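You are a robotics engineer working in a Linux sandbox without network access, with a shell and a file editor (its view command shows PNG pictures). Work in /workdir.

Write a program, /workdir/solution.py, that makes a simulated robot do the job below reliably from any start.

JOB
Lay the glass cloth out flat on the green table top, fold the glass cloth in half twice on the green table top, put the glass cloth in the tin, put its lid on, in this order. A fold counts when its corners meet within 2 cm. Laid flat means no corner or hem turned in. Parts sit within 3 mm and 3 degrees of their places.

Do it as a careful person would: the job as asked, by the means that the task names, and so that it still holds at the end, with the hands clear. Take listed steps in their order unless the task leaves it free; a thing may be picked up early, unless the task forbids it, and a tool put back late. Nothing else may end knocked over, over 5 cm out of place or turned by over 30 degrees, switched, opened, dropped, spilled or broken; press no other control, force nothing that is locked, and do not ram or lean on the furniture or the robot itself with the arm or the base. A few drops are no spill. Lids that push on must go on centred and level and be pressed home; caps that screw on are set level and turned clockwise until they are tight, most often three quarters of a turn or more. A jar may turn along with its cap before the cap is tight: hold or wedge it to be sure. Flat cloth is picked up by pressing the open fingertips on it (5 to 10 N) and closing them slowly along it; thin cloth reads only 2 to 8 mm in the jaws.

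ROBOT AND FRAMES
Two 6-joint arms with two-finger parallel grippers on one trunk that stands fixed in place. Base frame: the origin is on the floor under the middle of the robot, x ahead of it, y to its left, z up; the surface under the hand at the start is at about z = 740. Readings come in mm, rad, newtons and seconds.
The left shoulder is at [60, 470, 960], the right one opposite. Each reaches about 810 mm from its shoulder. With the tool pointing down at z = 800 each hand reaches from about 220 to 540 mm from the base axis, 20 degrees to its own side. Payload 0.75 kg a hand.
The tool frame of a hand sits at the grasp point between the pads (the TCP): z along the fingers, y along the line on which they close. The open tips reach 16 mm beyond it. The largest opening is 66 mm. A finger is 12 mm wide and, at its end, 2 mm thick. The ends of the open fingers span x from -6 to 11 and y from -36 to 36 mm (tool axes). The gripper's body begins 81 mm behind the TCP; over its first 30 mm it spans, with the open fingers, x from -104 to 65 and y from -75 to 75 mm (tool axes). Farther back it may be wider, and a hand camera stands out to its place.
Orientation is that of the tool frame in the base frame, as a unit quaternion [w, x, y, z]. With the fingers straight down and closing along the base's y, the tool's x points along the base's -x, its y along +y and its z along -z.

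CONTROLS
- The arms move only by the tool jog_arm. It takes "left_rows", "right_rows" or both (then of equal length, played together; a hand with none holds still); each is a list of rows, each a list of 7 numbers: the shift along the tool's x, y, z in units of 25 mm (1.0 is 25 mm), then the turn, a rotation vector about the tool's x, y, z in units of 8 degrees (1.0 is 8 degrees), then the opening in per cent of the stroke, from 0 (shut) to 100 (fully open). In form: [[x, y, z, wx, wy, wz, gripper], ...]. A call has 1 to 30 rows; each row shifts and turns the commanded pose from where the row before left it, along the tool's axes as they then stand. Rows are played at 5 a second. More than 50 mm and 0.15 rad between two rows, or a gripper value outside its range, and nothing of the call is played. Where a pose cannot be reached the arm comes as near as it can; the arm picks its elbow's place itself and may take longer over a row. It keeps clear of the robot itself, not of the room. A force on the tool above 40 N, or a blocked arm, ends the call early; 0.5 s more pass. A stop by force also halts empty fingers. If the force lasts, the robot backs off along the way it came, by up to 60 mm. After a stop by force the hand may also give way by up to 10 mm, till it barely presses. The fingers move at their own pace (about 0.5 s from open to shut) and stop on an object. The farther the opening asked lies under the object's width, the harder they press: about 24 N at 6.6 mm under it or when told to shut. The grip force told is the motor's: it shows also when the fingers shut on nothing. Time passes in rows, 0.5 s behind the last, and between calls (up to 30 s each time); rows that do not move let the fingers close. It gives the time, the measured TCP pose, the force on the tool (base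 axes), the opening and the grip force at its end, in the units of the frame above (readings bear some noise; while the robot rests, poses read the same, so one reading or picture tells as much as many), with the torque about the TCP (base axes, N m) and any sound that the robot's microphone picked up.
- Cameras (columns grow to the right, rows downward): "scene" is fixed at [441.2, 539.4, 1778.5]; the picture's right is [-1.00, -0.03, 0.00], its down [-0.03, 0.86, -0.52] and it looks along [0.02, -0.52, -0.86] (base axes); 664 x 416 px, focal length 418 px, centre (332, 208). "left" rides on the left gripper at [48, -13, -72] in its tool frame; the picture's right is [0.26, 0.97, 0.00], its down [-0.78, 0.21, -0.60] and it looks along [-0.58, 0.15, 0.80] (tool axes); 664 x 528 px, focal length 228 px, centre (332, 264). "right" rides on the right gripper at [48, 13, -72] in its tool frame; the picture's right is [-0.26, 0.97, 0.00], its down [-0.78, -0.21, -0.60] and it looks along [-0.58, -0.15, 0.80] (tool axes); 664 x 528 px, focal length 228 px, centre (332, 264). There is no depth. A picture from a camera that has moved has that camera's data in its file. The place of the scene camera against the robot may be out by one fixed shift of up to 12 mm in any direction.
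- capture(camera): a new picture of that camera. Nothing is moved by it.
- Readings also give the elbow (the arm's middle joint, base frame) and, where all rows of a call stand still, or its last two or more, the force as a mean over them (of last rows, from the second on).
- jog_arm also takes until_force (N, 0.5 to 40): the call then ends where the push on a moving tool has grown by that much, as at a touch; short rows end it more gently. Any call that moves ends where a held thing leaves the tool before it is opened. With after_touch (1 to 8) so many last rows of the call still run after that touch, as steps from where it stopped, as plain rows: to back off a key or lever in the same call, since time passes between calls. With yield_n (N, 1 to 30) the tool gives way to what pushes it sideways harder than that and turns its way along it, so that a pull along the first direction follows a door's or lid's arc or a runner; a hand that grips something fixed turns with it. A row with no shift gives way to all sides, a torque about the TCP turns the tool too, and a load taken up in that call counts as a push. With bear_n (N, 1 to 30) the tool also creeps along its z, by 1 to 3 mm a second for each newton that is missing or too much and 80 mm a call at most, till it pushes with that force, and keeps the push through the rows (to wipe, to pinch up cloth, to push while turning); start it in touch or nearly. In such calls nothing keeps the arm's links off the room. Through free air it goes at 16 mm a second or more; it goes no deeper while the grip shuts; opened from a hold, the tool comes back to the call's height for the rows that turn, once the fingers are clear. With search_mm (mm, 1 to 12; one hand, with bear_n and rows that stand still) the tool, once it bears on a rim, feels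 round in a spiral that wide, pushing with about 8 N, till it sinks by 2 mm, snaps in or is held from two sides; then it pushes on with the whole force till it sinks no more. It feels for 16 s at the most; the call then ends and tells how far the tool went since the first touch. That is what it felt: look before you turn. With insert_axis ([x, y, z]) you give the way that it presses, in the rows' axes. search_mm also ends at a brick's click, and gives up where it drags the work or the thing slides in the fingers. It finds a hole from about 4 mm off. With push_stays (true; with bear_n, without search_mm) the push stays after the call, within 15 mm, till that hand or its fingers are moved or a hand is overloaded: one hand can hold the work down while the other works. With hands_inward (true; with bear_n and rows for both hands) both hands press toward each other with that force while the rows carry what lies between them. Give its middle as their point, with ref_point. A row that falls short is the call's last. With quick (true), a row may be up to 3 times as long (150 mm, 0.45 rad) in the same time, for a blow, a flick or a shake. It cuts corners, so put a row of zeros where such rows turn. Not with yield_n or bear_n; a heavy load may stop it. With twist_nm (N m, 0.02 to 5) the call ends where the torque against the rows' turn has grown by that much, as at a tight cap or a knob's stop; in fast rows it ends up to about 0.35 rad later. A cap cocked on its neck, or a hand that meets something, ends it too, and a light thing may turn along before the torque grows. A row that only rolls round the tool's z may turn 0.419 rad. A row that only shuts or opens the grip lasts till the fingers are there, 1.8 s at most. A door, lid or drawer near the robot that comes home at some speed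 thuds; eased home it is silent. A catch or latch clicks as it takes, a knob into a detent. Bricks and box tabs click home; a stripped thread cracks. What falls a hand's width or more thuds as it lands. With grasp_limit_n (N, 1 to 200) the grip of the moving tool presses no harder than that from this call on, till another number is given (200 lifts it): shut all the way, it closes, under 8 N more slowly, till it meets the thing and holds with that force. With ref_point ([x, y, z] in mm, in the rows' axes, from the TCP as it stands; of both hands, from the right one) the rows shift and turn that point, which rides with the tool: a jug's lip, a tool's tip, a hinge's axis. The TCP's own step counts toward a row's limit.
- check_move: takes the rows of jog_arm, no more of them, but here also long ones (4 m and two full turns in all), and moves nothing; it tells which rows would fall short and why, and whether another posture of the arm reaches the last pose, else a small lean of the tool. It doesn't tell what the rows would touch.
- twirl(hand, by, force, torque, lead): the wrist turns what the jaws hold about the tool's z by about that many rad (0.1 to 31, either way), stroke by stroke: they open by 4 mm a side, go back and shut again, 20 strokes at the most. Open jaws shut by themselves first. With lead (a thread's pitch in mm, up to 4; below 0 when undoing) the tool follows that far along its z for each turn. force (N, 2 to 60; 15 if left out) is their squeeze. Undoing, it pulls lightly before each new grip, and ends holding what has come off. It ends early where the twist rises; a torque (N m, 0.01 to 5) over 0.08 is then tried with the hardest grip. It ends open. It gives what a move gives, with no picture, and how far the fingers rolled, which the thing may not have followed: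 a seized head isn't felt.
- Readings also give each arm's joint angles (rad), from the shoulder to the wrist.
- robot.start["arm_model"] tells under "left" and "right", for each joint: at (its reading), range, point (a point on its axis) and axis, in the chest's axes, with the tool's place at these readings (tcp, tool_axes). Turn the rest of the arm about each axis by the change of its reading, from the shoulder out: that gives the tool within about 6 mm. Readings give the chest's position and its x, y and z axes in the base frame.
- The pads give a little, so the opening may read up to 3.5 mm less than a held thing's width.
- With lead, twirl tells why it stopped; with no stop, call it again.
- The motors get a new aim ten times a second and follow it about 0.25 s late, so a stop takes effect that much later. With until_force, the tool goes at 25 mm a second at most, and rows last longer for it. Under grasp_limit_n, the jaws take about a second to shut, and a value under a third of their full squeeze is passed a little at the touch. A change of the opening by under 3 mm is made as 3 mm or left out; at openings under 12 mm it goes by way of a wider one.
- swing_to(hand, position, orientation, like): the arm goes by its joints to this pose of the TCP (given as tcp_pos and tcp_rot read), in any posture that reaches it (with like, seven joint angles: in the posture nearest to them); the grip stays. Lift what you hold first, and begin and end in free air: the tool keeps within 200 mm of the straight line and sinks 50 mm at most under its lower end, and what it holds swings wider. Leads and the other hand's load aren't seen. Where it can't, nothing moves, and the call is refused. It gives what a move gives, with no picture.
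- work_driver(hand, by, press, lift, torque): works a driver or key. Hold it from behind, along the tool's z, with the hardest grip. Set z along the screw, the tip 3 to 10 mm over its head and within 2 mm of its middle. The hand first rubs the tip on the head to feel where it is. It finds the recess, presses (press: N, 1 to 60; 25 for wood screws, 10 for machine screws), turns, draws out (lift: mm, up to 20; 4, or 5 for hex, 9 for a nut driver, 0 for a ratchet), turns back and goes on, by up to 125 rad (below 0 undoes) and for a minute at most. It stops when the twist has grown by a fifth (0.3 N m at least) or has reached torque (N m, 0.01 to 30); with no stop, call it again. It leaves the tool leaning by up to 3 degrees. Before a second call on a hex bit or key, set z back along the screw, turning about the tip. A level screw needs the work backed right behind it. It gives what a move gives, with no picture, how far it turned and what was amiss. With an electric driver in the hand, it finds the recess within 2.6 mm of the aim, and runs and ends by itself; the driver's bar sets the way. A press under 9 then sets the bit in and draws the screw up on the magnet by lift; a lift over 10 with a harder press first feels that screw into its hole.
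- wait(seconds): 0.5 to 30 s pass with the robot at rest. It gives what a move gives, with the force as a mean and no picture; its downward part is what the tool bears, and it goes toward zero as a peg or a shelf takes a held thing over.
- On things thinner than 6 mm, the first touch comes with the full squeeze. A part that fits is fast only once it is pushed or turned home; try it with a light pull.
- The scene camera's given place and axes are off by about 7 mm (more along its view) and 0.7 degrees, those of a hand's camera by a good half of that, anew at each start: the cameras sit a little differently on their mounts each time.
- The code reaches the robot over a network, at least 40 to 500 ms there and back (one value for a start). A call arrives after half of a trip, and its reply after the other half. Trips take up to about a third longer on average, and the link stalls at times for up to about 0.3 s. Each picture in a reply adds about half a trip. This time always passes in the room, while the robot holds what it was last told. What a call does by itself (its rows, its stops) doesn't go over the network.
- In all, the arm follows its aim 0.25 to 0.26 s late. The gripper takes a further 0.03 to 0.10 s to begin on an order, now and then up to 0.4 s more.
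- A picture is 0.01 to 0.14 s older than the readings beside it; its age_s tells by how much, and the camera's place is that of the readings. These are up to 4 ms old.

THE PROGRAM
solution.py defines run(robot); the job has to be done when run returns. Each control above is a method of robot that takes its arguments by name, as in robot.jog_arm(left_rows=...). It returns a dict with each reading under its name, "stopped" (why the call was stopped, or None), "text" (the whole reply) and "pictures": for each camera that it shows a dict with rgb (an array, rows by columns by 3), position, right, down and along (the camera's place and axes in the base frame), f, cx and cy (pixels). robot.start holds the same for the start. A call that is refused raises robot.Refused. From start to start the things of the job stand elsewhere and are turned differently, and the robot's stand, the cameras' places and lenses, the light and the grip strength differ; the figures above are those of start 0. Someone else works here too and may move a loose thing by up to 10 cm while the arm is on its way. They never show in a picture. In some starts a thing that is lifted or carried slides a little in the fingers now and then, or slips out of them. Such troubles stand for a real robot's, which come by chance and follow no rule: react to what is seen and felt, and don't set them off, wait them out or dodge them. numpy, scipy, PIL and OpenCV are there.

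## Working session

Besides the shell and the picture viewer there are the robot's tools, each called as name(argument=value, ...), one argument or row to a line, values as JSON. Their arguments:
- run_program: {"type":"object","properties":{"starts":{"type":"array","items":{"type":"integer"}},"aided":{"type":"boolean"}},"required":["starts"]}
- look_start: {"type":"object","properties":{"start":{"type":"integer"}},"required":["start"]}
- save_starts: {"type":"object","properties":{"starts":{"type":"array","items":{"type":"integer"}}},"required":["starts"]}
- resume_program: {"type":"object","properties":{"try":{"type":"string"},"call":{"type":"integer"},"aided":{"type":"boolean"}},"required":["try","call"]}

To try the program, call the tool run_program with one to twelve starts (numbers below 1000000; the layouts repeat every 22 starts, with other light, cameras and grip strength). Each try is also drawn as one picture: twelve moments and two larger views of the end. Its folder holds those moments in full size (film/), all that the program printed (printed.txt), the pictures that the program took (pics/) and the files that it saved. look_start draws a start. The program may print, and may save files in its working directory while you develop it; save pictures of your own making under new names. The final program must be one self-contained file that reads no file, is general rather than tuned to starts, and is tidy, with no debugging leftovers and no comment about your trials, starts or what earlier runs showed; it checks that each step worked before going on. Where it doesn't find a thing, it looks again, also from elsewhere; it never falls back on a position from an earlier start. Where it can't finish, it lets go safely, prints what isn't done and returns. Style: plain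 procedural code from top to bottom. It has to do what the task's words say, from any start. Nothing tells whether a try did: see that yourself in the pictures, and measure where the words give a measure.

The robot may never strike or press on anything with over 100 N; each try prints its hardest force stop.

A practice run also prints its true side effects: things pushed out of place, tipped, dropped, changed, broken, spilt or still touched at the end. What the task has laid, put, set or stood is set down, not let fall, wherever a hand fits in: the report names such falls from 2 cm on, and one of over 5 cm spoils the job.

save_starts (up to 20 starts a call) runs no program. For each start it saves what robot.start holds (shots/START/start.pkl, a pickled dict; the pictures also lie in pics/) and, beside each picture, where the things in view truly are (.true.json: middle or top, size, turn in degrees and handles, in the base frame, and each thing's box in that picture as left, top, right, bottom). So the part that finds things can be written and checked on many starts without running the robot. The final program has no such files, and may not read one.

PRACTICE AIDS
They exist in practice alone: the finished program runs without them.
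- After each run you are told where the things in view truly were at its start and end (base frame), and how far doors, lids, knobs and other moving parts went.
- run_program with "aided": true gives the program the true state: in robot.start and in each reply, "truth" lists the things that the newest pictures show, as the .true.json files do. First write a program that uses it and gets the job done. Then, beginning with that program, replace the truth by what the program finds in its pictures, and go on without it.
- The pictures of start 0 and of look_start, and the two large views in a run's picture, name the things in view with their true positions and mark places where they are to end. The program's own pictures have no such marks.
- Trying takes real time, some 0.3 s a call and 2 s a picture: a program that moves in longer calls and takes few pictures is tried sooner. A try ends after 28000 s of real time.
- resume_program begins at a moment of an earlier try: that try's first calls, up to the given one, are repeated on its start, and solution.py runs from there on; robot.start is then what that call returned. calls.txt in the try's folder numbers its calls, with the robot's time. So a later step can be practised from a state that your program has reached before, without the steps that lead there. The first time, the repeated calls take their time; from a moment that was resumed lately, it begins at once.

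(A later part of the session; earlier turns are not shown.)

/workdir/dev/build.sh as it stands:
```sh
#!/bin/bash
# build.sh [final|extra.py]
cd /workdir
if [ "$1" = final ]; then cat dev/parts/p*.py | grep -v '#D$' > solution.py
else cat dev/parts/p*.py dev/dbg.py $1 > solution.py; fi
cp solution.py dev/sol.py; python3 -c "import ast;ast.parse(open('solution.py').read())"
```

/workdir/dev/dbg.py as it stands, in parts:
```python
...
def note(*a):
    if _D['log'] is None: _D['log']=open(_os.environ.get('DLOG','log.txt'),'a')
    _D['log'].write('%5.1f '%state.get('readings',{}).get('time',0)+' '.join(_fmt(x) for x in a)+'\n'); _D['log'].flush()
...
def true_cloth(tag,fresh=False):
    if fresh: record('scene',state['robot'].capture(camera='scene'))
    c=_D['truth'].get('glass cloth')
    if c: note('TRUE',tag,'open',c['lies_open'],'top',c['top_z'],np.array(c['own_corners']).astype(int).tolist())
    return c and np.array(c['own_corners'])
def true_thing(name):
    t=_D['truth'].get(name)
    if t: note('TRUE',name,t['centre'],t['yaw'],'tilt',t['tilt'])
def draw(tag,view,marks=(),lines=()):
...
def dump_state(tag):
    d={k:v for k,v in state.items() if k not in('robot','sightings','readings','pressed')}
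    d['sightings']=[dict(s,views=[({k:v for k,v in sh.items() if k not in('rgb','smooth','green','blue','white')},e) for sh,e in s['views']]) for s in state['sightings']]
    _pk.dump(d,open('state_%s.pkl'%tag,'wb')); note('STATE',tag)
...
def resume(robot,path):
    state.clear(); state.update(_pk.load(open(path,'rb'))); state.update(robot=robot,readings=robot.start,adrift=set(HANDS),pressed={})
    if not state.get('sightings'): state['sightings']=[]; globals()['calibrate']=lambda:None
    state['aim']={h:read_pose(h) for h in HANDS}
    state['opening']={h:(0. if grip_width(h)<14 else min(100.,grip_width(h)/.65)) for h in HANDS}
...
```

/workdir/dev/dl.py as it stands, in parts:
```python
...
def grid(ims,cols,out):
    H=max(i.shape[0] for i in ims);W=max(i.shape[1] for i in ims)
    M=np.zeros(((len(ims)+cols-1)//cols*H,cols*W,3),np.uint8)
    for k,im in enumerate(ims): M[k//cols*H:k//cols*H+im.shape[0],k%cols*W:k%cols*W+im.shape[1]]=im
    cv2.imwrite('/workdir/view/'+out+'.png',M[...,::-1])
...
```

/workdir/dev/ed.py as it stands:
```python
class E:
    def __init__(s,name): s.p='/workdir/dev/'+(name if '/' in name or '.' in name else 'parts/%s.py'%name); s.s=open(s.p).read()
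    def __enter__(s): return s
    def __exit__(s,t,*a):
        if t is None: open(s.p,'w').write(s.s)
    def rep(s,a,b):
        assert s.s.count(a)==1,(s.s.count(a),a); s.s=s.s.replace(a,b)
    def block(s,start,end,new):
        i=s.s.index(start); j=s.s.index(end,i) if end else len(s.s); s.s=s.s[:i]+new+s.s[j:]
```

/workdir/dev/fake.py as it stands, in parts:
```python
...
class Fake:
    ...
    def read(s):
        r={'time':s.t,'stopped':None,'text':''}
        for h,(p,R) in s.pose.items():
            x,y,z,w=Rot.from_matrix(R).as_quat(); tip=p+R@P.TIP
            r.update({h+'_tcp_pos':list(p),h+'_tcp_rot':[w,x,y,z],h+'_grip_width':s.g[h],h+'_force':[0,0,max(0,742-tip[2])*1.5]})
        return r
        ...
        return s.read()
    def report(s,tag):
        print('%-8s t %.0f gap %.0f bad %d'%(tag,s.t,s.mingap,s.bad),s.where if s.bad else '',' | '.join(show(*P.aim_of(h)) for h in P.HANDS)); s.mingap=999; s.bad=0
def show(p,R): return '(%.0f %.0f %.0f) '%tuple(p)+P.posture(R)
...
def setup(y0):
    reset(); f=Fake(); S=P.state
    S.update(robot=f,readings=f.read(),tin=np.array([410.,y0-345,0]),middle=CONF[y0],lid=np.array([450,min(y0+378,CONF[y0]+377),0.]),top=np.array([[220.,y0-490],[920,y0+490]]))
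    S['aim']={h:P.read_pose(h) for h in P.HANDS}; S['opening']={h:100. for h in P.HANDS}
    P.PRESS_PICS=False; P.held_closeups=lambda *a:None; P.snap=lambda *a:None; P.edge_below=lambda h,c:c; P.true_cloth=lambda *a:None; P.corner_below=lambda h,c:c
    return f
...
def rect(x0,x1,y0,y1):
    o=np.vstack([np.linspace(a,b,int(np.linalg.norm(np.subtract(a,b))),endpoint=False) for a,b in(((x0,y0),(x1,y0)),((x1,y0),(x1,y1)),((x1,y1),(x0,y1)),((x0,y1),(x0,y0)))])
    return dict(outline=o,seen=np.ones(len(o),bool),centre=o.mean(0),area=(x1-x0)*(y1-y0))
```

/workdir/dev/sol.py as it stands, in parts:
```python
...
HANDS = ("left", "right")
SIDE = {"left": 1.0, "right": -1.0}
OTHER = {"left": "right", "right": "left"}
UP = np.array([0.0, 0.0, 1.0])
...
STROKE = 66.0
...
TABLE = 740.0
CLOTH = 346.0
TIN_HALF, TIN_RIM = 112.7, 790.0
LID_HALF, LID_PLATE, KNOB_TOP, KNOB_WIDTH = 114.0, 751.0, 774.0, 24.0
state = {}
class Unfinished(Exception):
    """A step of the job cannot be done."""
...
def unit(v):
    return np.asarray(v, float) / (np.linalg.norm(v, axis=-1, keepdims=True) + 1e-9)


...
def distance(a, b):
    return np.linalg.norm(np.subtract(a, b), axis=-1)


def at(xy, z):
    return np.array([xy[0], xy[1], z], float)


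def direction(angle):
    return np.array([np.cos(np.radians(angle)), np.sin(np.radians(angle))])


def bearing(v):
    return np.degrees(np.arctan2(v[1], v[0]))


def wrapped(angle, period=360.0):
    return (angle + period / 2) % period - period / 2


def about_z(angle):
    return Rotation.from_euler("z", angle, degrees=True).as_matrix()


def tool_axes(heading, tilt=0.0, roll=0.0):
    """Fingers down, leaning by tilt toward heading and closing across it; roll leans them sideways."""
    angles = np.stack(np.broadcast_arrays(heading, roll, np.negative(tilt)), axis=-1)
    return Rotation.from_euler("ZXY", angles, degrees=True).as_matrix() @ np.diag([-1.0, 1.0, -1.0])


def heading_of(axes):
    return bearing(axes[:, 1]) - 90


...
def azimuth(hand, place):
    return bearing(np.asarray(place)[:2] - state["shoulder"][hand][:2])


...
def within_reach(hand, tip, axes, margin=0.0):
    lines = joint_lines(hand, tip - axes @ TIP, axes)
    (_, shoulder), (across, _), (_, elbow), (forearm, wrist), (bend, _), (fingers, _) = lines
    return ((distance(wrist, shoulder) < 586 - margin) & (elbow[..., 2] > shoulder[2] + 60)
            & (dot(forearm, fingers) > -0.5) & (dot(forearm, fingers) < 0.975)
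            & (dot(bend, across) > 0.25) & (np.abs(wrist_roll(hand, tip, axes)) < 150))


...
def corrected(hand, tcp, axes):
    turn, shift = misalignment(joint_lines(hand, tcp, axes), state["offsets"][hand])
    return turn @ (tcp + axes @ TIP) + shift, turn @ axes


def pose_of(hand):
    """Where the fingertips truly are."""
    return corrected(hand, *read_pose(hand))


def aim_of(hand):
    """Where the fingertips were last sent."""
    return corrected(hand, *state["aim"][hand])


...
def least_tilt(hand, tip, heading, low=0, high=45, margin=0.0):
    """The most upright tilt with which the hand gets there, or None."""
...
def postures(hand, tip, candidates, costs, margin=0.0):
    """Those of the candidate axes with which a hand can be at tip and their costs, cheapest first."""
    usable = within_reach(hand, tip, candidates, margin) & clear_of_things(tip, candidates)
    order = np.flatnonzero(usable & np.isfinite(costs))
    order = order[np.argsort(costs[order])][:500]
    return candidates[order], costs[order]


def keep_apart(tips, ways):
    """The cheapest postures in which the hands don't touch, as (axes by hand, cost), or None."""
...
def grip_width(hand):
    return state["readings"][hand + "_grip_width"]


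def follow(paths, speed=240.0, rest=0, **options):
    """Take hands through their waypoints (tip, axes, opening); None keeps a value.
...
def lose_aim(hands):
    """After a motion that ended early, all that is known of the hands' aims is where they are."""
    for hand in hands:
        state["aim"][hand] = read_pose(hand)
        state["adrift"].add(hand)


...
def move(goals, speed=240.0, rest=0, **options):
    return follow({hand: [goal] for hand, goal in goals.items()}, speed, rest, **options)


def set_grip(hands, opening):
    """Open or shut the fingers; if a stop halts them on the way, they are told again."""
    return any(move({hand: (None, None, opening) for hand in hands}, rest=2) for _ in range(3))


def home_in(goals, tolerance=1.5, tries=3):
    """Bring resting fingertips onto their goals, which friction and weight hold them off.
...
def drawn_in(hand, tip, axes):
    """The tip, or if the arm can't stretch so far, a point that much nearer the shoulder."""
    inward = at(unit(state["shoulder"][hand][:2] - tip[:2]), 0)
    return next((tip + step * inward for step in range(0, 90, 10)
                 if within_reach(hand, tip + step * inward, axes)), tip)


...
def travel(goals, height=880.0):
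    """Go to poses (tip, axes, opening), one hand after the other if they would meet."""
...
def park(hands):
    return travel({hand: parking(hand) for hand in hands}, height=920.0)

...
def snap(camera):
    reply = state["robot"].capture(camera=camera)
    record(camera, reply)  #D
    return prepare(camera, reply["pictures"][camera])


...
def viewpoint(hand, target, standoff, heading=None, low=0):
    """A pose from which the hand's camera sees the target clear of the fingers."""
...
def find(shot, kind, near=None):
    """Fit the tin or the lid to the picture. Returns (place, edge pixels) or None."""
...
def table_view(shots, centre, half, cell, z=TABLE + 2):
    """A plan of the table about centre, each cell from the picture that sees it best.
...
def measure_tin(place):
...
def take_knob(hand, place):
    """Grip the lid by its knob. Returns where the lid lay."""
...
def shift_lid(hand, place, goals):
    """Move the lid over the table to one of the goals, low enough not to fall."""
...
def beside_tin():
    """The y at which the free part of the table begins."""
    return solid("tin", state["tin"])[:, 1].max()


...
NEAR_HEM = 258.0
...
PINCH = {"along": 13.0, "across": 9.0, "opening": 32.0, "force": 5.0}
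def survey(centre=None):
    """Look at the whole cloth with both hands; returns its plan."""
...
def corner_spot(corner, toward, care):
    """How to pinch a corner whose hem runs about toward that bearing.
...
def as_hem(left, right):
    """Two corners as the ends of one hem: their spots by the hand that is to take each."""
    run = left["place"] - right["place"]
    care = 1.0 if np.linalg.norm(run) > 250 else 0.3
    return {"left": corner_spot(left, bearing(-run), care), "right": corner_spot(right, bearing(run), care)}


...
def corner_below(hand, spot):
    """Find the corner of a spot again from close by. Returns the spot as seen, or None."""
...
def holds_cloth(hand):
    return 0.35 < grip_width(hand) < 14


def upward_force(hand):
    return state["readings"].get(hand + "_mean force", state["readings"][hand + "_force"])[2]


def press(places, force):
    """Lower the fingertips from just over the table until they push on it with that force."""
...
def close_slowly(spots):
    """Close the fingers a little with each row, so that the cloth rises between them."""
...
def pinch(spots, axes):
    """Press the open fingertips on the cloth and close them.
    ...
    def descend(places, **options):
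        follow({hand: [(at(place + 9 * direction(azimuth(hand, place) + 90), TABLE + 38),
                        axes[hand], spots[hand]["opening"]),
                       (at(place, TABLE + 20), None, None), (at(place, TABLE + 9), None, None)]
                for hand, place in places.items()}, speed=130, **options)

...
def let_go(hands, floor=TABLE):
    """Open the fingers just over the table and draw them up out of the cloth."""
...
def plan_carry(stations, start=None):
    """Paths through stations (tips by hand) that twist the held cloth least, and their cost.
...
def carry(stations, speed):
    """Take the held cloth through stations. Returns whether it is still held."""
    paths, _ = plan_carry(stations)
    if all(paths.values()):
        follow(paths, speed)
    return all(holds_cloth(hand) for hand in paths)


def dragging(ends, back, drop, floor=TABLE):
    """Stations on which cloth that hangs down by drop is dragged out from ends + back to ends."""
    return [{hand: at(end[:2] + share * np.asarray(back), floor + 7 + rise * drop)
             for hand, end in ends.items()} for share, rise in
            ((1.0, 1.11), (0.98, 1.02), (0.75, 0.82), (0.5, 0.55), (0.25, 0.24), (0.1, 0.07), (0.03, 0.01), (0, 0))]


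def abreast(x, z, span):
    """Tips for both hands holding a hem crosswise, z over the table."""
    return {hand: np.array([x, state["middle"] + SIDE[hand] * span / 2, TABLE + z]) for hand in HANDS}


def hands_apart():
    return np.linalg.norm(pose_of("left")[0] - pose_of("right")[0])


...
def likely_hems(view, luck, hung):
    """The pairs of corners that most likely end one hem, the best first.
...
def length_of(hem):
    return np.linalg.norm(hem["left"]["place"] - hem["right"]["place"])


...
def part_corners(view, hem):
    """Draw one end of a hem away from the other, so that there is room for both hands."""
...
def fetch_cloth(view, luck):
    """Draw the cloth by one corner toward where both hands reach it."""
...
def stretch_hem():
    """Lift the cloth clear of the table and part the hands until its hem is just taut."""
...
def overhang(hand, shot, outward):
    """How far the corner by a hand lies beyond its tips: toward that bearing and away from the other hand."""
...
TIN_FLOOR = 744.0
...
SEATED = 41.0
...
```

```bash
cd /workdir; cp -r dev/parts dev/parts_v4; cat > /tmp/e.py <<'EOF'
from ed import E
with E('p3') as e:
    e.s += '''

def rectangle(view, angle):
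    """The corners of a rectangle of cloth whose far side lies toward about that bearing.

    They are the near left, near right, far right and far left one, each where two sides
    would meet. A corner tells how far the cloth falls short of it and how bent the side after it is.
    """
    outline = view["outline"]
    angle += wrapped(cv2.minAreaRect(outline.astype(np.float32))[2] - angle, 90)
    ends = [np.argmax(outline @ direction(angle + turn)) for turn in (135, 225, 315, 45)]
    lines, bends = [], []
    for first, last in zip(ends, np.roll(ends, -1)):
        side = np.roll(outline, -first, axis=0)[:(last - first) % len(outline)]
        if len(side) < 60:
            return None
        side = side[len(side) // 7:-(len(side) // 7)]
        normal = np.linalg.svd(side - side.mean(axis=0), full_matrices=False)[2][1]
        lines.append(np.r_[normal, side.mean(axis=0) @ normal])
        bends.append(np.abs(side @ normal - lines[-1][2]).max())
    meeting = np.stack([np.roll(lines, 1, axis=0), lines], axis=1)
    if np.abs(np.linalg.det(meeting[..., :2])).min() < 0.7:
        return None
    places = np.linalg.solve(meeting[..., :2], meeting[..., 2:])[..., 0]
    ahead = np.roll(places, -1, axis=0) - places
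    inward = unit(ahead) - np.roll(unit(ahead), 1, axis=0)
    return [{"place": place, "inward": bearing(way), "side": np.linalg.norm(side), "bend": bend,
             "missing": -cv2.pointPolygonTest(outline.astype(np.float32), place.tolist(), True)}
            for place, way, side, bend in zip(places, inward, ahead, bends)]
'''
with E('p5') as e:
    e.rep('''PINCH = {"along": 13.0, "across": 9.0, "opening": 32.0, "force": 5.0}\n''','''PINCH = {"opening": 44.0, "margin": 3.0}\n''')
    e.block('def corner_spot','def corner_below','''def corner_spot(corner, layers=1, facing=False):
    """How to pinch a corner: how wide the fingers are open and how far inside its edges they stand.

    Facing it, the hand has its camera on the corner's side.
    """
    return dict(corner, layers=layers, facing=facing, margin=PINCH["margin"] + 2.0 * (layers == 2),
                opening=PINCH["opening"] + 4.5 * (layers - 1))


def pinch_place(spot, axes=None):
    """The place between the fingertips, which close across the corner's diagonal unless axes are given."""
    closing = direction(spot["inward"] + 90 if axes is None else bearing(axes[:, 1]))
    edges = np.array([direction(spot["inward"] + turn) for turn in (-45, 45)])
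    return spot["place"] + (spot["margin"] + np.maximum(spot["opening"] / 2 * np.abs(edges @ closing), 10)) @ edges


def plan_pinch(spots):
    """The tool axes with which the hands can pinch their spots together and their cost, or None."""
    turn, tilt = (grid.ravel() for grid in np.meshgrid(np.arange(-180, 180, 5), np.arange(-20, 41, 4)))
    tips, ways = {}, {}
    for hand, spot in spots.items():
        tips[hand] = at(pinch_place(spot), TABLE)
        heading = spot["inward"] + turn
        costs = (tilt ** 2 / 30 + 0.3 * np.abs(tilt) + np.abs(wrapped(turn, 360 if spot["facing"] else 180))
                 + 0.15 * np.maximum(np.abs(wrapped(heading - azimuth(hand, tips[hand]))) - 75, 0))
        ways[hand] = postures(hand, tips[hand], tool_axes(heading, tilt), costs, 12)
    return keep_apart(tips, ways)


def over(spot, axes):
    return at(pinch_place(spot, axes), TABLE + 75) - at(axes[:, 2], 0) * 60, axes, STROKE


''')
    e.block('def press(','def close_slowly','''def press(places):
    """Lower the fingertips from just over the table until they push on it.

    An arm gives way both up and outward, so its aim sinks and draws in alike.
    """
    free = {hand: upward_force(hand) for hand in places}
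    out = {hand: place - state["shoulder"][hand][:2] for hand, place in places.items()}
    spring = {hand: (np.linalg.norm(out[hand]) / 430) ** 2 for hand in places}
    depths = {hand: 5 * spring[hand] - 1 for hand in places}
    for _ in range(4):
        move({hand: (at(places[hand] - 0.6 * (depths[hand] + 2) * unit(out[hand]), TABLE - depths[hand]), None, None)
              for hand in places}, speed=50, rest=3)
        weak = [hand for hand in places if upward_force(hand) - free[hand] < 5]
        note("pressed", {hand: (pose_of(hand)[0] - at(place, TABLE), upward_force(hand) - free[hand]) for hand, place in places.items()})  #D
        if not weak:
            break
        depths.update({hand: depths[hand] + 2 + 2 * spring[hand] for hand in weak})


''')
    e.block('    def descend(','def let_go','''    def descend(places, **options):
        follow({hand: [(at(place + 9 * direction(azimuth(hand, place) + 90), TABLE + 42),
                        axes[hand], spots[hand]["opening"]), (at(place, TABLE + 24), None, None),
                       (at(place, TABLE + 11 + 2 * spots[hand]["layers"]), None, None)]
                for hand, place in places.items()}, speed=130, **options)

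    aims = {hand: pinch_place(spot, axes[hand]) for hand, spot in spots.items()}
    descend(aims)
    places = {hand: 2 * aim - pose_of(hand)[0][:2] for hand, aim in aims.items()}
    descend(places, rest=3)
    note("landing", {hand: pose_of(hand)[0] - at(aim, TABLE) for hand, aim in aims.items()})  #D
    press(places)
    state["pressed"].update({hand: snap(hand) for hand in aims})
    close_slowly(spots)
    note("closed", {hand: (pose_of(hand)[0] - at(aim, TABLE), grip_width(hand), wrapped(heading_of(axes[hand]) - spots[hand]["inward"], 180)) for hand, aim in aims.items()})  #D
    move({hand: (at(place, TABLE + 14), None, None) for hand, place in places.items()}, speed=60)


def take(spots):
    """Look closely at spots and pinch them. Returns whether all are held."""
    axes, _ = plan_pinch(spots) or (None, None)
    if not axes or not travel({hand: over(spots[hand], axes[hand]) for hand in spots}, height=865.0):
        return False
    spots = {hand: corner_below(hand, spot) for hand, spot in spots.items()}
    if not all(spots.values()):
        return False
    if not all(within_reach(hand, at(pinch_place(spot, axes[hand]), TABLE), axes[hand])
               for hand, spot in spots.items()):
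        axes, _ = plan_pinch(spots) or (None, None)
        if not axes:
            return False
    pinch(spots, axes)
    for _ in range(2):
        empty = [hand for hand in spots if not holds_cloth(hand)]
        if not empty:
            break
        note("EMPTY", empty)  #D
        move({hand: over(spots[hand], axes[hand]) for hand in empty})
        for hand in empty:
            spot = corner_below(hand, spots[hand]) or spots[hand]
            spots[hand] = dict(spot, opening=min(spot["opening"] + 6, STROKE), margin=spot["margin"] + 3)
        pinch({hand: spots[hand] for hand in empty}, axes)
    if all(holds_cloth(hand) for hand in spots):
        return True
    let_go(spots)
    return False


''')
    e.rep('set_grip(hands, 34)','set_grip(hands, 42)')
    e.block('def flatness_faults','def bluntness','''def lies_flat(view, leeway):
    """Whether the cloth is a full square with straight hems and all its corners out."""
    corners = view["area"] > 0.9 * CLOTH ** 2 and rectangle(view, 0)
    note("flat?", corners and [np.array([c[k] for c in corners]) for k in ("side", "missing", "bend")])  #D
    return (bool(corners) and view["area"] > (1.015 - 0.004 * leeway) * CLOTH ** 2
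            and all(corner["side"] > CLOTH - 5 - leeway and corner["missing"] < 11 + leeway
                    and corner["bend"] < 7 + leeway for corner in corners))


''')
    e.rep('''+ 200 * max(abs(apart - 0.23) - 0.05, 0), as_hem(left, right)))''','''+ 200 * max(abs(apart - 0.24) - 0.06, 0),
                                {"left": corner_spot(left), "right": corner_spot(right)}))''')
    e.block('        spot = dict(corner, closing=','def part_corners','''        spot, stations = corner_spot(corner), [at(end, TABLE + 20)]
        for hand in sorted(HANDS, key=lambda hand: -SIDE[hand] * (corner["place"][1] + end[1])):
            plan = plan_pinch({hand: spot})
            if plan and plan_carry([{hand: stations[0]}], {hand: over(spot, plan[0][hand])[:2]})[1] < np.inf:
                note("pull", hand, corner["place"], end)  #D
                park([OTHER[hand]])
                if take({hand: spot}):
                    carry([{hand: tip} for tip in [aim_of(hand)[0] + 35 * UP] + stations], 120)
                    let_go([hand])
                return
    raise Unfinished("the cloth is out of reach")


''')
    e.rep("if (end[0] < NEAR_HEM + 25 or","if (end[0] < NEAR_HEM + 55 or")
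    e.rep("[NEAR_HEM + 30, -np.inf]","[NEAR_HEM + 60, -np.inf]")
    e.rep("[330.0, state","[360.0, state")
    e.block('def stretch_hem',None,'''def stretch_hem():
    """Lift the cloth clear of the table and part the hands until its hem is just taut.

    Returns how far apart they are then, or None if the cloth slips out.
    """
    tips = {hand: aim_of(hand)[0] for hand in HANDS}
    span = min(hands_apart() - 8, CLOTH - 75)
    middle = (tips["left"] + tips["right"]) / 2
    lifted = {hand: middle + span / 2 * unit(tips[hand] - middle) + 80 * UP for hand in HANDS}
    held = carry([lifted, abreast(440, 200, span), abreast(440, 400, span)], 220)
    while held and span < CLOTH + 40:
        span += 24 if span < CLOTH - 100 else 12
        held = carry([abreast(440, 400, span)], 120)
        note("span", span, hands_apart(), span - hands_apart())  #D
        if held and span - hands_apart() > 14:
            return hands_apart() + 2
    return span if held else None


def lay_out(span, inward, short):
    """Drag the hanging cloth onto the table, toward the robot or away from it, and let go.

    Laid short, its far hem ends up nearer the robot. Returns about where its centre lies.
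    """
    near = NEAR_HEM + 16
    if inward:
        runs = [(x, near) for x in range(520 if short else 700, 400, -20)]
    else:
        runs = [(NEAR_HEM - 12, x) for x in range(610, 400, -15)]
    for start, end in runs:
        stations = dragging(abreast(end, 0, span), [start - end, 0], CLOTH - 10)
        if plan_carry([stations[0], stations[-1]])[1] < 260:
            break
    note("lay", start, end)  #D
    if not carry(stations[:1], 200):
        return set_down()
    true_cloth("hang", True)  #D
    carry(stations[1:], 200)
    let_go(HANDS)
    return np.array([end + (1 if inward else -1) * min(abs(start - end), CLOTH) / 2, state["middle"]])


def set_down():
    """After a slip, drag out what one hand still holds, so that its corners come to show."""
    note("SLIPPED")  #D
    empty = [hand for hand in HANDS if not holds_cloth(hand)]
    if len(empty) == 1:
        hand = OTHER[empty[0]]
        move({empty[0]: (drawn_in(empty[0], aim_of(empty[0])[0] + [0, 60 * SIDE[empty[0]], 60], aim_of(empty[0])[1]),
                         None, STROKE)})
        park(empty)
        end = {hand: np.array([NEAR_HEM + 25, state["middle"] + 20 * SIDE[hand]])}
        carry(dragging(end, [350, 0], 1.25 * CLOTH), 200)
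        let_go([hand])
    elif not empty:
        let_go(HANDS)


def lay_flat():
    """Hang the cloth by a hem and drag it out, until it lies flat. Returns its plan."""
    generator = np.random.default_rng(0)
    centre, hung, pulls = None, 0, 0
    for attempt in range(FLAT_TRIES):
        def luck():
            return generator.normal(0, 0.7 * attempt)

        view = survey(centre)
        note("ROUND", attempt, "area", view["area"] / CLOTH ** 2)  #D
        if lies_flat(view, max(attempt - 3, 0)):
            draw("flat", view)  #D
            return view
        hems, centre = likely_hems(view, luck, hung), view["centre"]
        hem = next((hem for hem in hems if plan_pinch(hem)), None)
        spread = view["area"] > 0.6 * CLOTH ** 2
        if hems and length_of(hems[0]) < 150 and abs(centre[1] - state["middle"] / 2) < 170 and pulls < 2:
            part_corners(view, hems[0])
            pulls += 1
        elif hem is None or not spread and hem is not hems[0] and pulls < 2:
            fetch_cloth(view, luck)
            centre, hung, pulls = None, 0, pulls + 1
        elif take(hem):
            run = hem["left"]["place"] - hem["right"]["place"]
            inward = not spread or (centre - hem["right"]["place"]) @ [run[1], -run[0]] > 0
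            span = stretch_hem()
            centre = lay_out(span, inward, hem is not hems[0]) if span else set_down()
            hung, pulls = 1 if inward else -1, 0
    raise Unfinished("the cloth does not come to lie flat")
''')
with E('p6') as e:
    e.block('FOLD = {',None,'''def overhang(hand, shots, outward):
    """How far the corner by a hand lies beyond its tips, toward that bearing and away from the other hand.

    The first picture is that hand's. Returns None if the corner is not in view.
    """
    tip = corrected(hand, shots[0]["tcp"], shots[0]["tool"])[0][:2]
    ways = np.array([direction(outward), direction(outward - SIDE[hand] * 90)])
    view = table_view(shots, tip + [25, 15] @ ways, 110, 0.7)
    if view["outline"] is None or view["seen"].sum() < 15:
        return None
    edge = (view["outline"][view["seen"]] - tip) @ ways.T
    reach = np.percentile(edge[distance(edge, edge[np.argmax(edge.sum(axis=1))]) < 30], 92, axis=0)
    cells = np.clip((tip + (reach + [[6, -4], [-4, 6]]) @ ways - view["origin"]) / view["cell"], 0, len(view["known"]) - 1)
    draw("over" + hand[0], view, [tip, tip + reach @ ways])  #D
    return reach if view["known"][cells[:, 1].astype(int), cells[:, 0].astype(int)].all() else None


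def misses(ends, held_by):
    """By how much each hand's end (x, y) is off if its corner is to meet the free one below."""
    shots = {hand: snap(hand) for hand in HANDS}
    found = {}
    for hand in HANDS:
        free = overhang(hand, [shots[hand], shots[OTHER[hand]]], 180)
        if free is not None:
            found[hand] = pose_of(hand)[0][:2] + (free - held_by[hand]) * [-1, SIDE[hand]] + [4, 0] - ends[hand]
    note("misses", found)  #D
    return {hand: found.get(hand, found.get(OTHER[hand], np.zeros(2))) for hand in HANDS}


def lay_double(span, near, y, held_by):
    """Drag half of the hanging cloth out and bring the held corners back onto the free ones.

    If the free end comes to lie amiss, the cloth is lifted again and the hands allow for it.
    Returns whether it was held to the end.
    """
    inset = np.mean([held[0] for held in held_by.values()])
    drop, slide, slant = CLOTH - inset, 54.0, 0.0

    def abreast_at(x):
        return {hand: np.array([x, y + SIDE[hand] * span / 2]) for hand in HANDS}

    def stations(places, steps):
        return [{hand: at(places[hand] + [ahead, 0], TABLE + z + SIDE[hand] * slant / 2 * min(z / 170, 1))
                 for hand in HANDS} for ahead, z in steps]

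    for attempt in range(3):
        if not carry(stations(abreast_at(near), [(30, drop + 65), (0, drop + 45)]), 220):
            return False
        if attempt == 0:
            slant = pose_of("right")[0][2] - pose_of("left")[0][2]
        ends = abreast_at(near + slide + inset)
        back, high = 210 - slide - inset, drop - 152
        carry(stations(abreast_at(near), [(7, drop + 28), (95, drop - 42), (210, high)]), 200)
        true_cloth("out", True)  #D
        if not carry(stations(ends, [(share * back, rise * high) for share, rise in
                                     ((0.92, 0.97), (0.62, 0.71), (0.3, 0.4))]), 140):
            return False
        miss = misses(ends, held_by)
        along, aside = (miss["left"] + miss["right"]) / 2
        true_cloth("mid", True)  #D
        if abs(along) < 20 and abs(aside) < 16 or attempt == 2:
            break
        slide, slant = slide + 0.7 * along, slant - 0.9 * aside * span / drop
        note("AGAIN", slide, slant)  #D
        carry(stations(abreast_at(near), [(150, high + 60), (80, drop)]), 200)
    for steps in ([(14, 38)], [(0, 17)]):
        aside = (miss["left"][1] + miss["right"][1]) / 2
        ends = {hand: ends[hand] + [miss[hand][0], aside] for hand in HANDS}
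        carry(stations(ends, steps), 100)
        miss = misses(ends, held_by)
    aside = np.mean([ends[hand][1] - pose_of(hand)[0][1] for hand in HANDS])
    home_in({hand: np.array([ends[hand][0], pose_of(hand)[0][1] + aside]) for hand in HANDS}, 2.5, 2)
    true_cloth("end", True)  #D
    return all(holds_cloth(hand) for hand in HANDS)


def fold(corners, layers, near, y):
    """Fold the cloth by its two near corners, so that they end up on the other two, a little beyond near."""
    spots = {hand: corner_spot(corner, layers, facing=True) for hand, corner in zip(HANDS, corners)}
    outward = bearing(corners[0]["place"] - corners[1]["place"]) + 90
    if not take(spots):
        return False
    held_by = {hand: overhang(hand, [state["pressed"][hand]], outward) for hand in HANDS}
    note("held", held_by)  #D
    for hand, spot in spots.items():
        if held_by[hand] is None:
            held_by[hand] = np.full(2, distance(pinch_place(spot), spot["place"]) / np.sqrt(2))
    true_cloth("taken", True); [snap(hand) for hand in HANDS]  #D
    span = corners[0]["side"] - 3 - held_by["left"][1] - held_by["right"][1] - 5 * (1 + layers)
    note("span", span, hands_apart())  #D
    middle = (pose_of("left")[0][:2] + pose_of("right")[0][:2]) / 2
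    stations = []
    for share, z in ((0, 60), (0.1, 200), (0.3, 330), (0.65, 390)):
        centre = middle + share * ([near + 30, y] - middle) - (1 - share) * z / 4 * direction(outward)
        run = direction(90 + (1 - share) * wrapped(outward - 180))
        stations.append({hand: at(centre + SIDE[hand] * (span - 6) / 2 * run, TABLE + z) for hand in HANDS})
    if not (carry(stations, 180) and lay_double(span, near, y, held_by)):
        set_down()
        return False
    let_go(HANDS, TABLE + 3 * layers)
    true_cloth("free", True); [snap(hand) for hand in HANDS]  #D
    return True


def twist(centre, angle, goal):
    """Press the open fingertips on the cloth's centre and slide it to goal, turning it by up to angle.

    Returns by how much the hand turned.
    """
    hand = "left" if centre[1] + goal[1] > 0 else "right"
    shares = np.linspace(0, 1, 5)
    places = [centre + share * (goal - centre) for share in shares]
    for turn in angle * np.array([1.0, 0.7, 0.4, 0.0]):
        headings = azimuth(hand, centre) + (shares - 0.5) * turn
        tilts = [least_tilt(hand, at(place, TABLE), heading, high=30, margin=8)
                 for place, heading in zip(places, headings)]
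        if None not in tilts:
            break
    else:
        return 0.0
    park([OTHER[hand]])
    travel({hand: (at(centre, TABLE + 50), tool_axes(headings[0], max(tilts)), STROKE)}, height=865.0)
    move({hand: (at(centre, TABLE + 20), None, None)}, speed=100, rest=3)
    press({hand: centre})
    sunk = aim_of(hand)[0] - at(centre, 0)
    follow({hand: [(at(place, 0) + sunk, tool_axes(heading, max(tilts)), None)
                   for place, heading in zip(places[1:], headings[1:])]}, speed=60)
    snap(hand)  #D
    move({hand: (at(goal, TABLE + 80), None, None)}, speed=120)
    return turn


def turn_cloth(view, angle, goal):
    """Turn the folded cloth by about angle from square with the table and bring it to goal. Returns its plan."""
    def lie_of(view, expected):
        return expected + wrapped(cv2.minAreaRect(view["outline"].astype(np.float32))[2] - expected, 90)

    lie = lie_of(view, 0.0)
    for _ in range(4):
        if abs(angle - lie) < 14 and distance(view["centre"], goal) < 30:
            break
        turned = twist(view["centre"], 1.2 * (angle - lie), goal)
        view = survey(goal)
        note("twisted", turned, lie_of(view, lie + 0.75 * turned) - lie, view["centre"] - goal)  #D
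        lie = lie_of(view, lie + 0.75 * turned)
    return view


def is_folded(view, length, width):
    """Whether the cloth is a rectangle of that size, as it is only if its layers lie on each other."""
    corners = rectangle(view, 0)
    note("folded?", corners and [np.array([c[k] for c in corners]) for k in ("side", "missing", "bend")])  #D
    return bool(corners) and all(abs(corner["side"] - side - 5) < 16 and corner["missing"] < 22
                                 for corner, side in zip(corners, (length, width) * 2))


def fold_twice(view):
    """Fold the flat cloth, turn it and fold it again. Returns its plan, or None if a fold went wrong."""
    middle = state["middle"]
    if not fold(rectangle(view, 0), 1, 295.0, middle):
        return None
    view = survey(np.array([430.0, middle]))
    draw("fold1", view); dump_state("fold1"); pairs("FOLD1")  #D
    if not is_folded(view, CLOTH, CLOTH / 2):
        return None
    view = turn_cloth(view, -90, np.array([455.0, middle]))
    draw("twist", view); dump_state("twist"); pairs("TWIST")  #D
    y = max(-30.0, beside_tin() + CLOTH / 4 + 42)
    corners = rectangle(view, 0)
    if not corners or not fold(corners, 2, 255.0, y):
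        return None
    view = survey(np.array([395.0, y]))
    draw("fold2", view); dump_state("fold2"); pairs("FOLD2")  #D
    return view if is_folded(view, CLOTH / 2, CLOTH / 2) else None
''')
with E('p7') as e:
    e.block('PAD = {','# ------------------------------------------------------------'+'---- putting','''

def put_in_tin(view):
    """Pinch the folded cloth at the corner where all its layers join and drag it out along the tin's diagonal."""
    spot = corner_spot(rectangle(view, 0)[2], 4, facing=True)
    plan = plan_pinch({"right": spot})
    if not plan or plan[1] > 35:
        view = turn_cloth(view, -90, np.array([400.0, view["centre"][1]]))
        spot = corner_spot(rectangle(view, 0)[1], 4, facing=True)
        pairs("TWIST2")  #D
    park(["left"])
    measure_tin(state["tin"])
    if not take({"right": spot}):
        return False
    tip, axes = aim_of("right")
    inward = spot["inward"]
    drop = CLOTH / np.sqrt(2) - distance(pinch_place(spot), spot["place"])
    high = TIN_RIM + drop + 50
    carry([{"right": at(tip[:2] + shift * direction(inward), z)}
           for shift, z in ((5, TABLE + 50), (60, TABLE + 150), (110, TABLE + drop), (120, high))], 110)
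    pairs("PADHANG"); snap("right")  #D
    ways = state["tin"][2] + 45 + 90 * np.arange(4)
    grip = heading_of(axes) - inward - 180
    way = min(ways, key=lambda way: abs(wrapped(way + grip - azimuth("right", state["tin"])))
              + 0.3 * abs(wrapped(way - inward - 180)))
    end = state["tin"][:2] + (drop - CLOTH / np.sqrt(8) + 6) * direction(way)
    stations = dragging({"right": end}, -(drop + 5) * direction(way), drop, TIN_FLOOR + 3)
    move({"right": (at(stations[0]["right"], high), tool_axes(way + grip), None)}, speed=130, rest=3)
    pairs("OVERTIN"); snap("right")  #D
    held = carry(stations, 110)
    pairs("INTIN")  #D
    let_go(["right"], TIN_FLOOR + 6)
    return held


''')
    e.block('def put_lid_on',None,'''def seen_from(hand, kind, near):
    """The place of the tin or lid as the hand's camera alone has it."""
    found = find(snap(hand), kind, near)
    true_thing("tin" if kind == "tin" else "tin lid")  #D
    return near if not found else np.r_[found[0][:2], near[2] + wrapped(found[0][2] - near[2], 90)]


def put_lid_on():
    park(["right"])
    meeting = np.array([345.0, max(0.0, beside_tin() + LID_HALF + 22), 0.0])
    lid = shift_lid("left", state["lid"], [meeting])
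    park(["left"])
    lid[2], tin = wrapped(lid[2], 90), np.r_[state["tin"][:2], wrapped(state["tin"][2], 90)]
    heading = azimuth("right", lid)
    axes = tool_axes(heading + tin[2] - lid[2], least_tilt("right", at(lid, KNOB_TOP), heading, margin=12))
    travel({"right": (at(tin, TIN_RIM + 75), axes, STROKE)}, height=900.0)
    note("tin high", seen_from("right", "tin", tin))  #D
    move({"right": (at(tin, TIN_RIM + 16), axes, STROKE)}, speed=100)
    tin = seen_from("right", "tin", tin)
    move({"right": (at(tin, TIN_RIM + 75), axes, STROKE)})
    lid = take_knob("right", lid)
    lid = seen_from("right", "lid", lid)
    tip, axes = pose_of("right")
    turn = about_z(wrapped(tin[2] - lid[2], 90))
    tip, axes = at(tin, 0) + turn @ (tip - at(lid, 0)), turn @ axes
    note("lid", lid, "tin", tin, "tip", tip)  #D
    follow({"right": [(aim_of("right")[0] + 95 * UP, None, None), (tip + 90 * UP, axes, None),
                      (tip + (SEATED + 30) * UP, None, None)]}, speed=150)
    home_in({"right": tip + (SEATED + 22) * UP}, tolerance=1.0, tries=4)
    note("yaw off", heading_of(pose_of("right")[1]) - heading_of(axes), pose_of("right")[0] - tip)  #D
    snap("right"); true_thing("tin lid"); true_thing("tin")  #D
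    move({"right": (aim_of("right")[0] - 24 * UP, None, None)}, speed=25, rest=3)
    note("sunk", pose_of("right")[0] - tip); snap("right"); true_thing("tin lid"); true_thing("tin")  #D
    move({"right": (None, None, None)}, rest=2, bear_n=15, search_mm=6)
    note(state["readings"]["text"].split("time")[0][:400])  #D
    note("searched", pose_of("right")[0] - tip); snap("right"); true_thing("tin lid"); true_thing("tin")  #D
    lose_aim(["right"])
    set_grip(["right"], STROKE)
    move({"right": (tip + (SEATED + 90) * UP, None, None)})
    snap("right"); true_thing("tin lid"); true_thing("tin")  #D
    travel({"right": viewpoint("right", at(tin, TIN_RIM), 380)})
    snap("right"); snap("scene")  #D
''')
EOF
PYTHONPATH=dev python3 /tmp/e.py
cat >> dev/dbg.py <<'EOF'
def pairs(tag):
    c=true_cloth(tag,True); d=sorted(round(float(np.linalg.norm(c[i]-c[j]))) for i in range(4) for j in range(i))
    note('PAIRS',tag,d[:2] if d[2]>100 and d[1]<100 else d)
EOF
cat > dev/x12.py <<'EOF'

FLAT_TRIES=8
def run(robot):
    resume(robot,'/workdir/runs/013_start9/state_flat.pkl')
    view=table_view([snap(c) for c in HANDS+('scene',)],np.array([425.,-80]),330,1.5)
    globals()['is_folded']=(lambda f: lambda *a: f(*a) or True)(is_folded)
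    view=fold_twice(view)
    put_in_tin(view); pairs('TIN'); snap('right')
    travel({"right": viewpoint("right", at(state['tin'], TIN_RIM), 380)}); snap('right'); dump_state('tin')
    put_lid_on()
EOF
dev/build.sh dev/x12.py
cat > /tmp/t4.py <<'EOF'
import sys,os,time; sys.path.insert(0,'/workdir/dev')
import fake, sol as S, numpy as np
from fake import *
op,ol,oc=S.pinch,S.let_go,S.carry
def pin(spots,axes):
    op(spots,axes); f.report('pinch')
def lg(h,*a):
    f.report('end'); ol(h,*a)
def ca(st,sp):
    c=S.plan_carry(st)[1]; r=oc(st,sp)
    if c>150 or f.bad or f.mingap<15: f.report('c %.0f'%c)
    return r
S.pinch,S.let_go,S.carry=pin,lg,ca; S.measure_tin=lambda *a:None; S.pairs=S.draw=S.dump_state=lambda *a:None
S.overhang=lambda h,s,o:np.array([20.,20]) if len(s)==1 else None
S.find=lambda s,k,n=None:(n,); S.true_thing=lambda *a:None
for y0,m in ((-35,0),(-135,-88),(165,138)):
    f=setup(y0); S.state['pressed']={}; t=time.time(); print('==',y0)
    S.state['lid']=np.array([590.,y0+370,0]); y=max(-30.0, S.beside_tin()+128)
    V=iter([rect(345,522,m-175,m+175),rect(280,630,m-88,m+88),rect(305,483,y-88,y+88),rect(312,490,y-88,y+88)])
    S.survey=lambda c:next(V)
    v=S.fold_twice(rect(258,608,m-175,m+175))
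    S.put_in_tin(v); f.held=24.; S.put_lid_on(); f.report('lid'); f.held=2.5
    for cs in ((corner(258,m+173,-45),corner(258,m-173,45)),(corner(604,m+173,-135),corner(604,m-173,135))):
        hem={h:S.corner_spot(c) for h,c in zip(S.HANDS,cs)}
        if S.take(hem): S.lay_out(300,cs[0]['place'][0]<300,False)
        else: print('no')
    print(time.time()-t)
EOF
sed -i 's/P.corner_below=lambda h,c:c/P.corner_below=lambda h,c:c/' dev/fake.py; python3 /tmp/t4.py 2>&1 | cut -c1-170 | head -70
```

```text
== -35
pinch    t 12 gap 97 bad 0  (277 156 754) hd -45 tl -0 ro 0 | (277 -156 754) hd 45 tl -0 ro 0
end      t 23 gap 75 bad 0  (369 148 757) hd -45 tl -0 ro 0 | (369 -148 757) hd 45 tl -0 ro 0
pinch    t 54 gap 20 bad 0  (301 64 754) hd -40 tl 28 ro 0 | (295 -61 754) hd 25 tl -0 ro 0
end      t 65 gap 34 bad 0  (329 29 757) hd -38 tl 30 ro 0 | (329 -89 757) hd 27 tl 10 ro 10
pinch    t 86 gap 44 bad 0  (150 200 930) hd -70 tl -0 ro 0 | (460 -95 754) hd 135 tl -0 ro 0
end      t 98 gap 55 bad 0  (150 200 930) hd -70 tl -0 ro 0 | (343 -447 754) hd 45 tl -0 ro 0
Traceback (most recent call last):
  File "/tmp/t4.py", line 22, in <module>
    S.put_in_tin(v); f.held=24.; S.put_lid_on(); f.report('lid'); f.held=2.5
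                                 ~~~~~~~~~~~~^^
  File "/workdir/dev/sol.py", line 1580, in put_lid_on
    travel({"right": viewpoint("right", at(tin, TIN_RIM), 380)})
    ~~~~~~^^^^^^^^^^^^^^^^^^^^^^^^^^^^^^^^^^^^^^^^^^^^^^^^^^^^^^
  File "/workdir/dev/sol.py", line 396, in travel
    regain_aim(hand)
    ~~~~~~~~~~^^^^^^
  File "/workdir/dev/sol.py", line 309, in regain_aim
    state["readings"] = state["robot"].swing_to(
                        ^^^^^^^^^^^^^^^^^^^^^^^
AttributeError: 'Fake' object has no attribute 'swing_to'
```

```bash
cd /workdir; cat > /tmp/e.py <<'EOF'
from ed import E
with E('p5') as e:
    e.rep('''def corner_spot(corner, layers=1, facing=False):''','''def corner_spot(corner, layers=1, facing=False, care=1.0):''')
    e.rep('''    Facing it, the hand has its camera on the corner's side.
''','''    Facing it, the hand has its camera on the corner's side. Care weighs a good posture against the other hand's.
''')
    e.rep("layers=layers, facing=facing,","layers=layers, facing=facing, care=care,")
    e.rep("tool_axes(heading, tilt), costs, 12)",'''tool_axes(heading, tilt), spot["care"] * costs, 12)''')
with E('p6') as e:
    e.rep('''    spots = {hand: corner_spot(corner, layers, facing=True) for hand, corner in zip(HANDS, corners)}
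''','''    spots = {"left": corner_spot(corners[0], layers, True, care=layers),
             "right": corner_spot(corners[1], layers, True)}
''')
with E('fake.py') as e:
    e.rep("    def report(","    def swing_to(s,**k): return s.read()\n    def report(")
EOF
PYTHONPATH=dev python3 /tmp/e.py; dev/build.sh dev/x12.py;  python3 /tmp/t4.py 2>&1 | cut -c1-170 | head -70
```

```text
== -35
pinch    t 12 gap 97 bad 0  (277 156 754) hd -45 tl -0 ro 0 | (277 -156 754) hd 45 tl -0 ro 0
end      t 23 gap 75 bad 0  (369 148 757) hd -45 tl -0 ro 0 | (369 -148 757) hd 45 tl -0 ro 0
pinch    t 56 gap 17 bad 0  (299 63 754) hd -35 tl -4 ro 0 | (301 -64 754) hd 40 tl 28 ro 0
end      t 67 gap 34 bad 0  (329 29 757) hd -36 tl 25 ro -10 | (329 -89 757) hd 39 tl 20 ro 10
pinch    t 88 gap 39 bad 0  (150 200 930) hd -70 tl -0 ro 0 | (460 -95 754) hd 135 tl -0 ro 0
end      t 100 gap 55 bad 0  (150 200 930) hd -70 tl -0 ro 0 | (343 -447 754) hd 45 tl -0 ro 0
Traceback (most recent call last):
  File "/tmp/t4.py", line 22, in <module>
    S.put_in_tin(v); f.held=24.; S.put_lid_on(); f.report('lid'); f.held=2.5
                                 ~~~~~~~~~~~~^^
  File "/workdir/dev/sol.py", line 1581, in put_lid_on
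    travel({"right": viewpoint("right", at(tin, TIN_RIM), 380)})
    ~~~~~~^^^^^^^^^^^^^^^^^^^^^^^^^^^^^^^^^^^^^^^^^^^^^^^^^^^^^^
  File "/workdir/dev/sol.py", line 396, in travel
    regain_aim(hand)
    ~~~~~~~~~~^^^^^^
  File "/workdir/dev/sol.py", line 310, in regain_aim
    hand=hand, position=tcp.tolist(), like=list(state["readings"][hand + "_joint angles"]),
                                                ~~~~~~~~~~~~~~~~~^^^^^^^^^^^^^^^^^^^^^^^^
KeyError: 'right_joint angles'
```

```bash
cd /workdir; sed -i "s/h+'_grip_width':s.g\[h\],/h+'_grip_width':s.g[h],h+'_joint angles':[0]*7,/" dev/fake.py;  python3 /tmp/t4.py 2>&1 | cut -c1-170 | head -70
```

```text
== -35
pinch    t 12 gap 97 bad 0  (277 156 754) hd -45 tl -0 ro 0 | (277 -156 754) hd 45 tl -0 ro 0
end      t 23 gap 75 bad 0  (369 148 757) hd -45 tl -0 ro 0 | (369 -148 757) hd 45 tl -0 ro 0
pinch    t 56 gap 17 bad 0  (299 63 754) hd -35 tl -4 ro 0 | (301 -64 754) hd 40 tl 28 ro 0
end      t 67 gap 34 bad 0  (329 29 757) hd -36 tl 25 ro -10 | (329 -89 757) hd 39 tl 20 ro 10
pinch    t 88 gap 39 bad 0  (150 200 930) hd -70 tl -0 ro 0 | (460 -95 754) hd 135 tl -0 ro 0
end      t 100 gap 55 bad 0  (150 200 930) hd -70 tl -0 ro 0 | (343 -447 754) hd 45 tl -0 ro 0
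lid      t 149 gap 77 bad 0  (150 200 930) hd -70 tl -0 ro 0 | (421 -377 1081) hd 14 tl -0 ro 0
pinch    t 161 gap 93 bad 0  (277 154 754) hd -45 tl -0 ro 0 | (277 -154 754) hd 45 tl -0 ro 0
end      t 169 gap 84 bad 0  (274 150 747) hd -45 tl -0 ro 0 | (274 -150 747) hd 45 tl -0 ro 0
pinch    t 186 gap 84 bad 0  (591 149 754) hd 20 tl 20 ro 0 | (591 -149 754) hd -20 tl 20 ro 0
end      t 194 gap 114 bad 0  (610 150 747) hd 20 tl 25 ro 0 | (610 -150 747) hd -20 tl 25 ro 0
5.124693393707275
== -135
pinch    t 12 gap 96 bad 0  (277 68 754) hd -45 tl -0 ro 0 | (277 -244 754) hd 45 tl -0 ro 0
end      t 24 gap 75 bad 0  (369 60 757) hd -45 tl -0 ro 0 | (369 -236 757) hd 45 tl -0 ro 0
pinch    t 54 gap 3 bad 0  (302 -22 754) hd -45 tl 20 ro 0 | (295 -148 754) hd 20 tl -0 ro 0
end      t 66 gap 25 bad 0  (329 29 757) hd -42 tl 25 ro -10 | (329 -89 757) hd 23 tl -0 ro 10
pinch    t 86 gap 47 bad 0  (150 200 930) hd -70 tl -0 ro 0 | (460 -95 754) hd 135 tl -0 ro 0
end      t 100 gap 55 bad 0  (150 200 930) hd -70 tl -0 ro 0 | (343 -547 754) hd 45 tl -0 ro 0
lid      t 149 gap 74 bad 0  (150 200 930) hd -70 tl -0 ro 0 | (422 -480 1081) hd -2 tl -0 ro 0
pinch    t 162 gap 92 bad 0  (277 66 754) hd -45 tl -0 ro 0 | (277 -242 754) hd 45 tl -0 ro 0
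end      t 170 gap 99 bad 0  (274 62 747) hd -35 tl -0 ro 0 | (274 -238 747) hd 45 tl -0 ro 0
pinch    t 188 gap 99 bad 0  (591 60 754) hd -5 tl 32 ro 0 | (585 -242 754) hd -45 tl 4 ro 0
end      t 195 gap 151 bad 0  (610 62 747) hd -4 tl 30 ro -10 | (610 -238 747) hd -44 tl 10 ro 0
4.739684104919434
== 165
pinch    t 14 gap 81 bad 19 ('right', array([274.5, -22.7, 733. ]), np.True_) (277 294 754) hd -45 tl -0 ro 0 | (277 -18 754) hd 45 tl -8 ro 0
end      t 25 gap 75 bad 0  (369 286 757) hd -45 tl -0 ro 0 | (369 -10 757) hd 45 tl -0 ro 0
pinch    t 57 gap 39 bad 0  (301 202 754) hd -40 tl -4 ro 0 | (302 72 754) hd 45 tl 36 ro 0
end      t 68 gap 38 bad 0  (329 120 757) hd -41 tl 5 ro -20 | (329 2 757) hd 44 tl 25 ro 0
pinch    t 101 gap 36 bad 0  (150 200 930) hd -70 tl -0 ro 0 | (335 -4 754) hd 45 tl -0 ro 0
c 17     t 113 gap 92 bad 11 ('right', array([ 495.8,  -94.2, 1009.7]), np.False_) (150 200 930) hd -70 tl -0 ro 0 | (343 -247 754) hd 45 tl -0 ro 0
end      t 113 gap 999 bad 0  (150 200 930) hd -70 tl -0 ro 0 | (343 -247 754) hd 45 tl -0 ro 0
lid      t 160 gap 68 bad 0  (150 200 930) hd -70 tl -0 ro 0 | (419 -172 1081) hd 40 tl -0 ro 0
pinch    t 174 gap 77 bad 19 ('right', array([274.5, -20.7, 733. ]), np.True_) (277 292 754) hd -45 tl -0 ro 0 | (277 -16 754) hd 45 tl -8 ro 0
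end      t 182 gap 84 bad 0  (274 288 747) hd -45 tl -0 ro 0 | (274 -12 747) hd 45 tl -0 ro 0
no
4.417145013809204
```

resume_program(
  try="013_start9",
  call=150,
  aided=true,
)

```text
start 9: the program ran to its end; ended at 509 s after 191 calls; force stops 0; side effects: none; picture: runs/028_start9/film.png
truly, at the start (base frame, mm): glass cloth middle [476.0, -150.0, 759.0], its own corners [[386.0, -132.0, 741.0], [399.0, -252.0, 741.0], [546.0, -132.0, 741.0], [444.0, -41.0, 741.0]], 24% lying open; green table top top [570.0, -135.0, 740.0], turned 90.0 degrees; tin top [410.0, -480.0, 744.0], turned -90.0 degrees; tin lid middle [408.0, 161.0, 757.0], turned -57.0 degrees; tin middle [410.0, -480.0, 765.0], turned -90.0 degrees
truly, at the end (base frame, mm): green table top top [570.0, -135.0, 740.0], turned 90.0 degrees; tin top [411.0, -483.0, 744.0], turned -89.0 degrees; tin lid middle [420.0, -484.0, 799.0], turned -89.0 degrees; tin middle [411.0, -483.0, 765.0], turned -89.0 degrees; tube sleeve middle [363.0, 429.0, 775.0], turned -90.0 degrees; tube sleeve middle [411.0, 429.0, 775.0], turned -90.0 degrees; tube sleeve middle [363.0, 475.0, 775.0], turned -90.0 degrees; tube sleeve middle [411.0, 475.0, 775.0], turned -90.0 degrees; blue sample tube middle [459.0, 429.0, 785.0], turned -90.0 degrees; tube sleeve middle [363.0, 521.0, 775.0], turned -90.0 degrees; centrifuge tube rack middle [435.0, 475.0, 755.0], turned -90.0 degrees; red sample tube middle [459.0, 475.0, 785.0], turned -90.0 degrees; tube sleeve middle [411.0, 521.0, 775.0], turned -90.0 degrees; yellow sample tube middle [507.0, 429.0, 785.0], turned -90.0 degrees
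```

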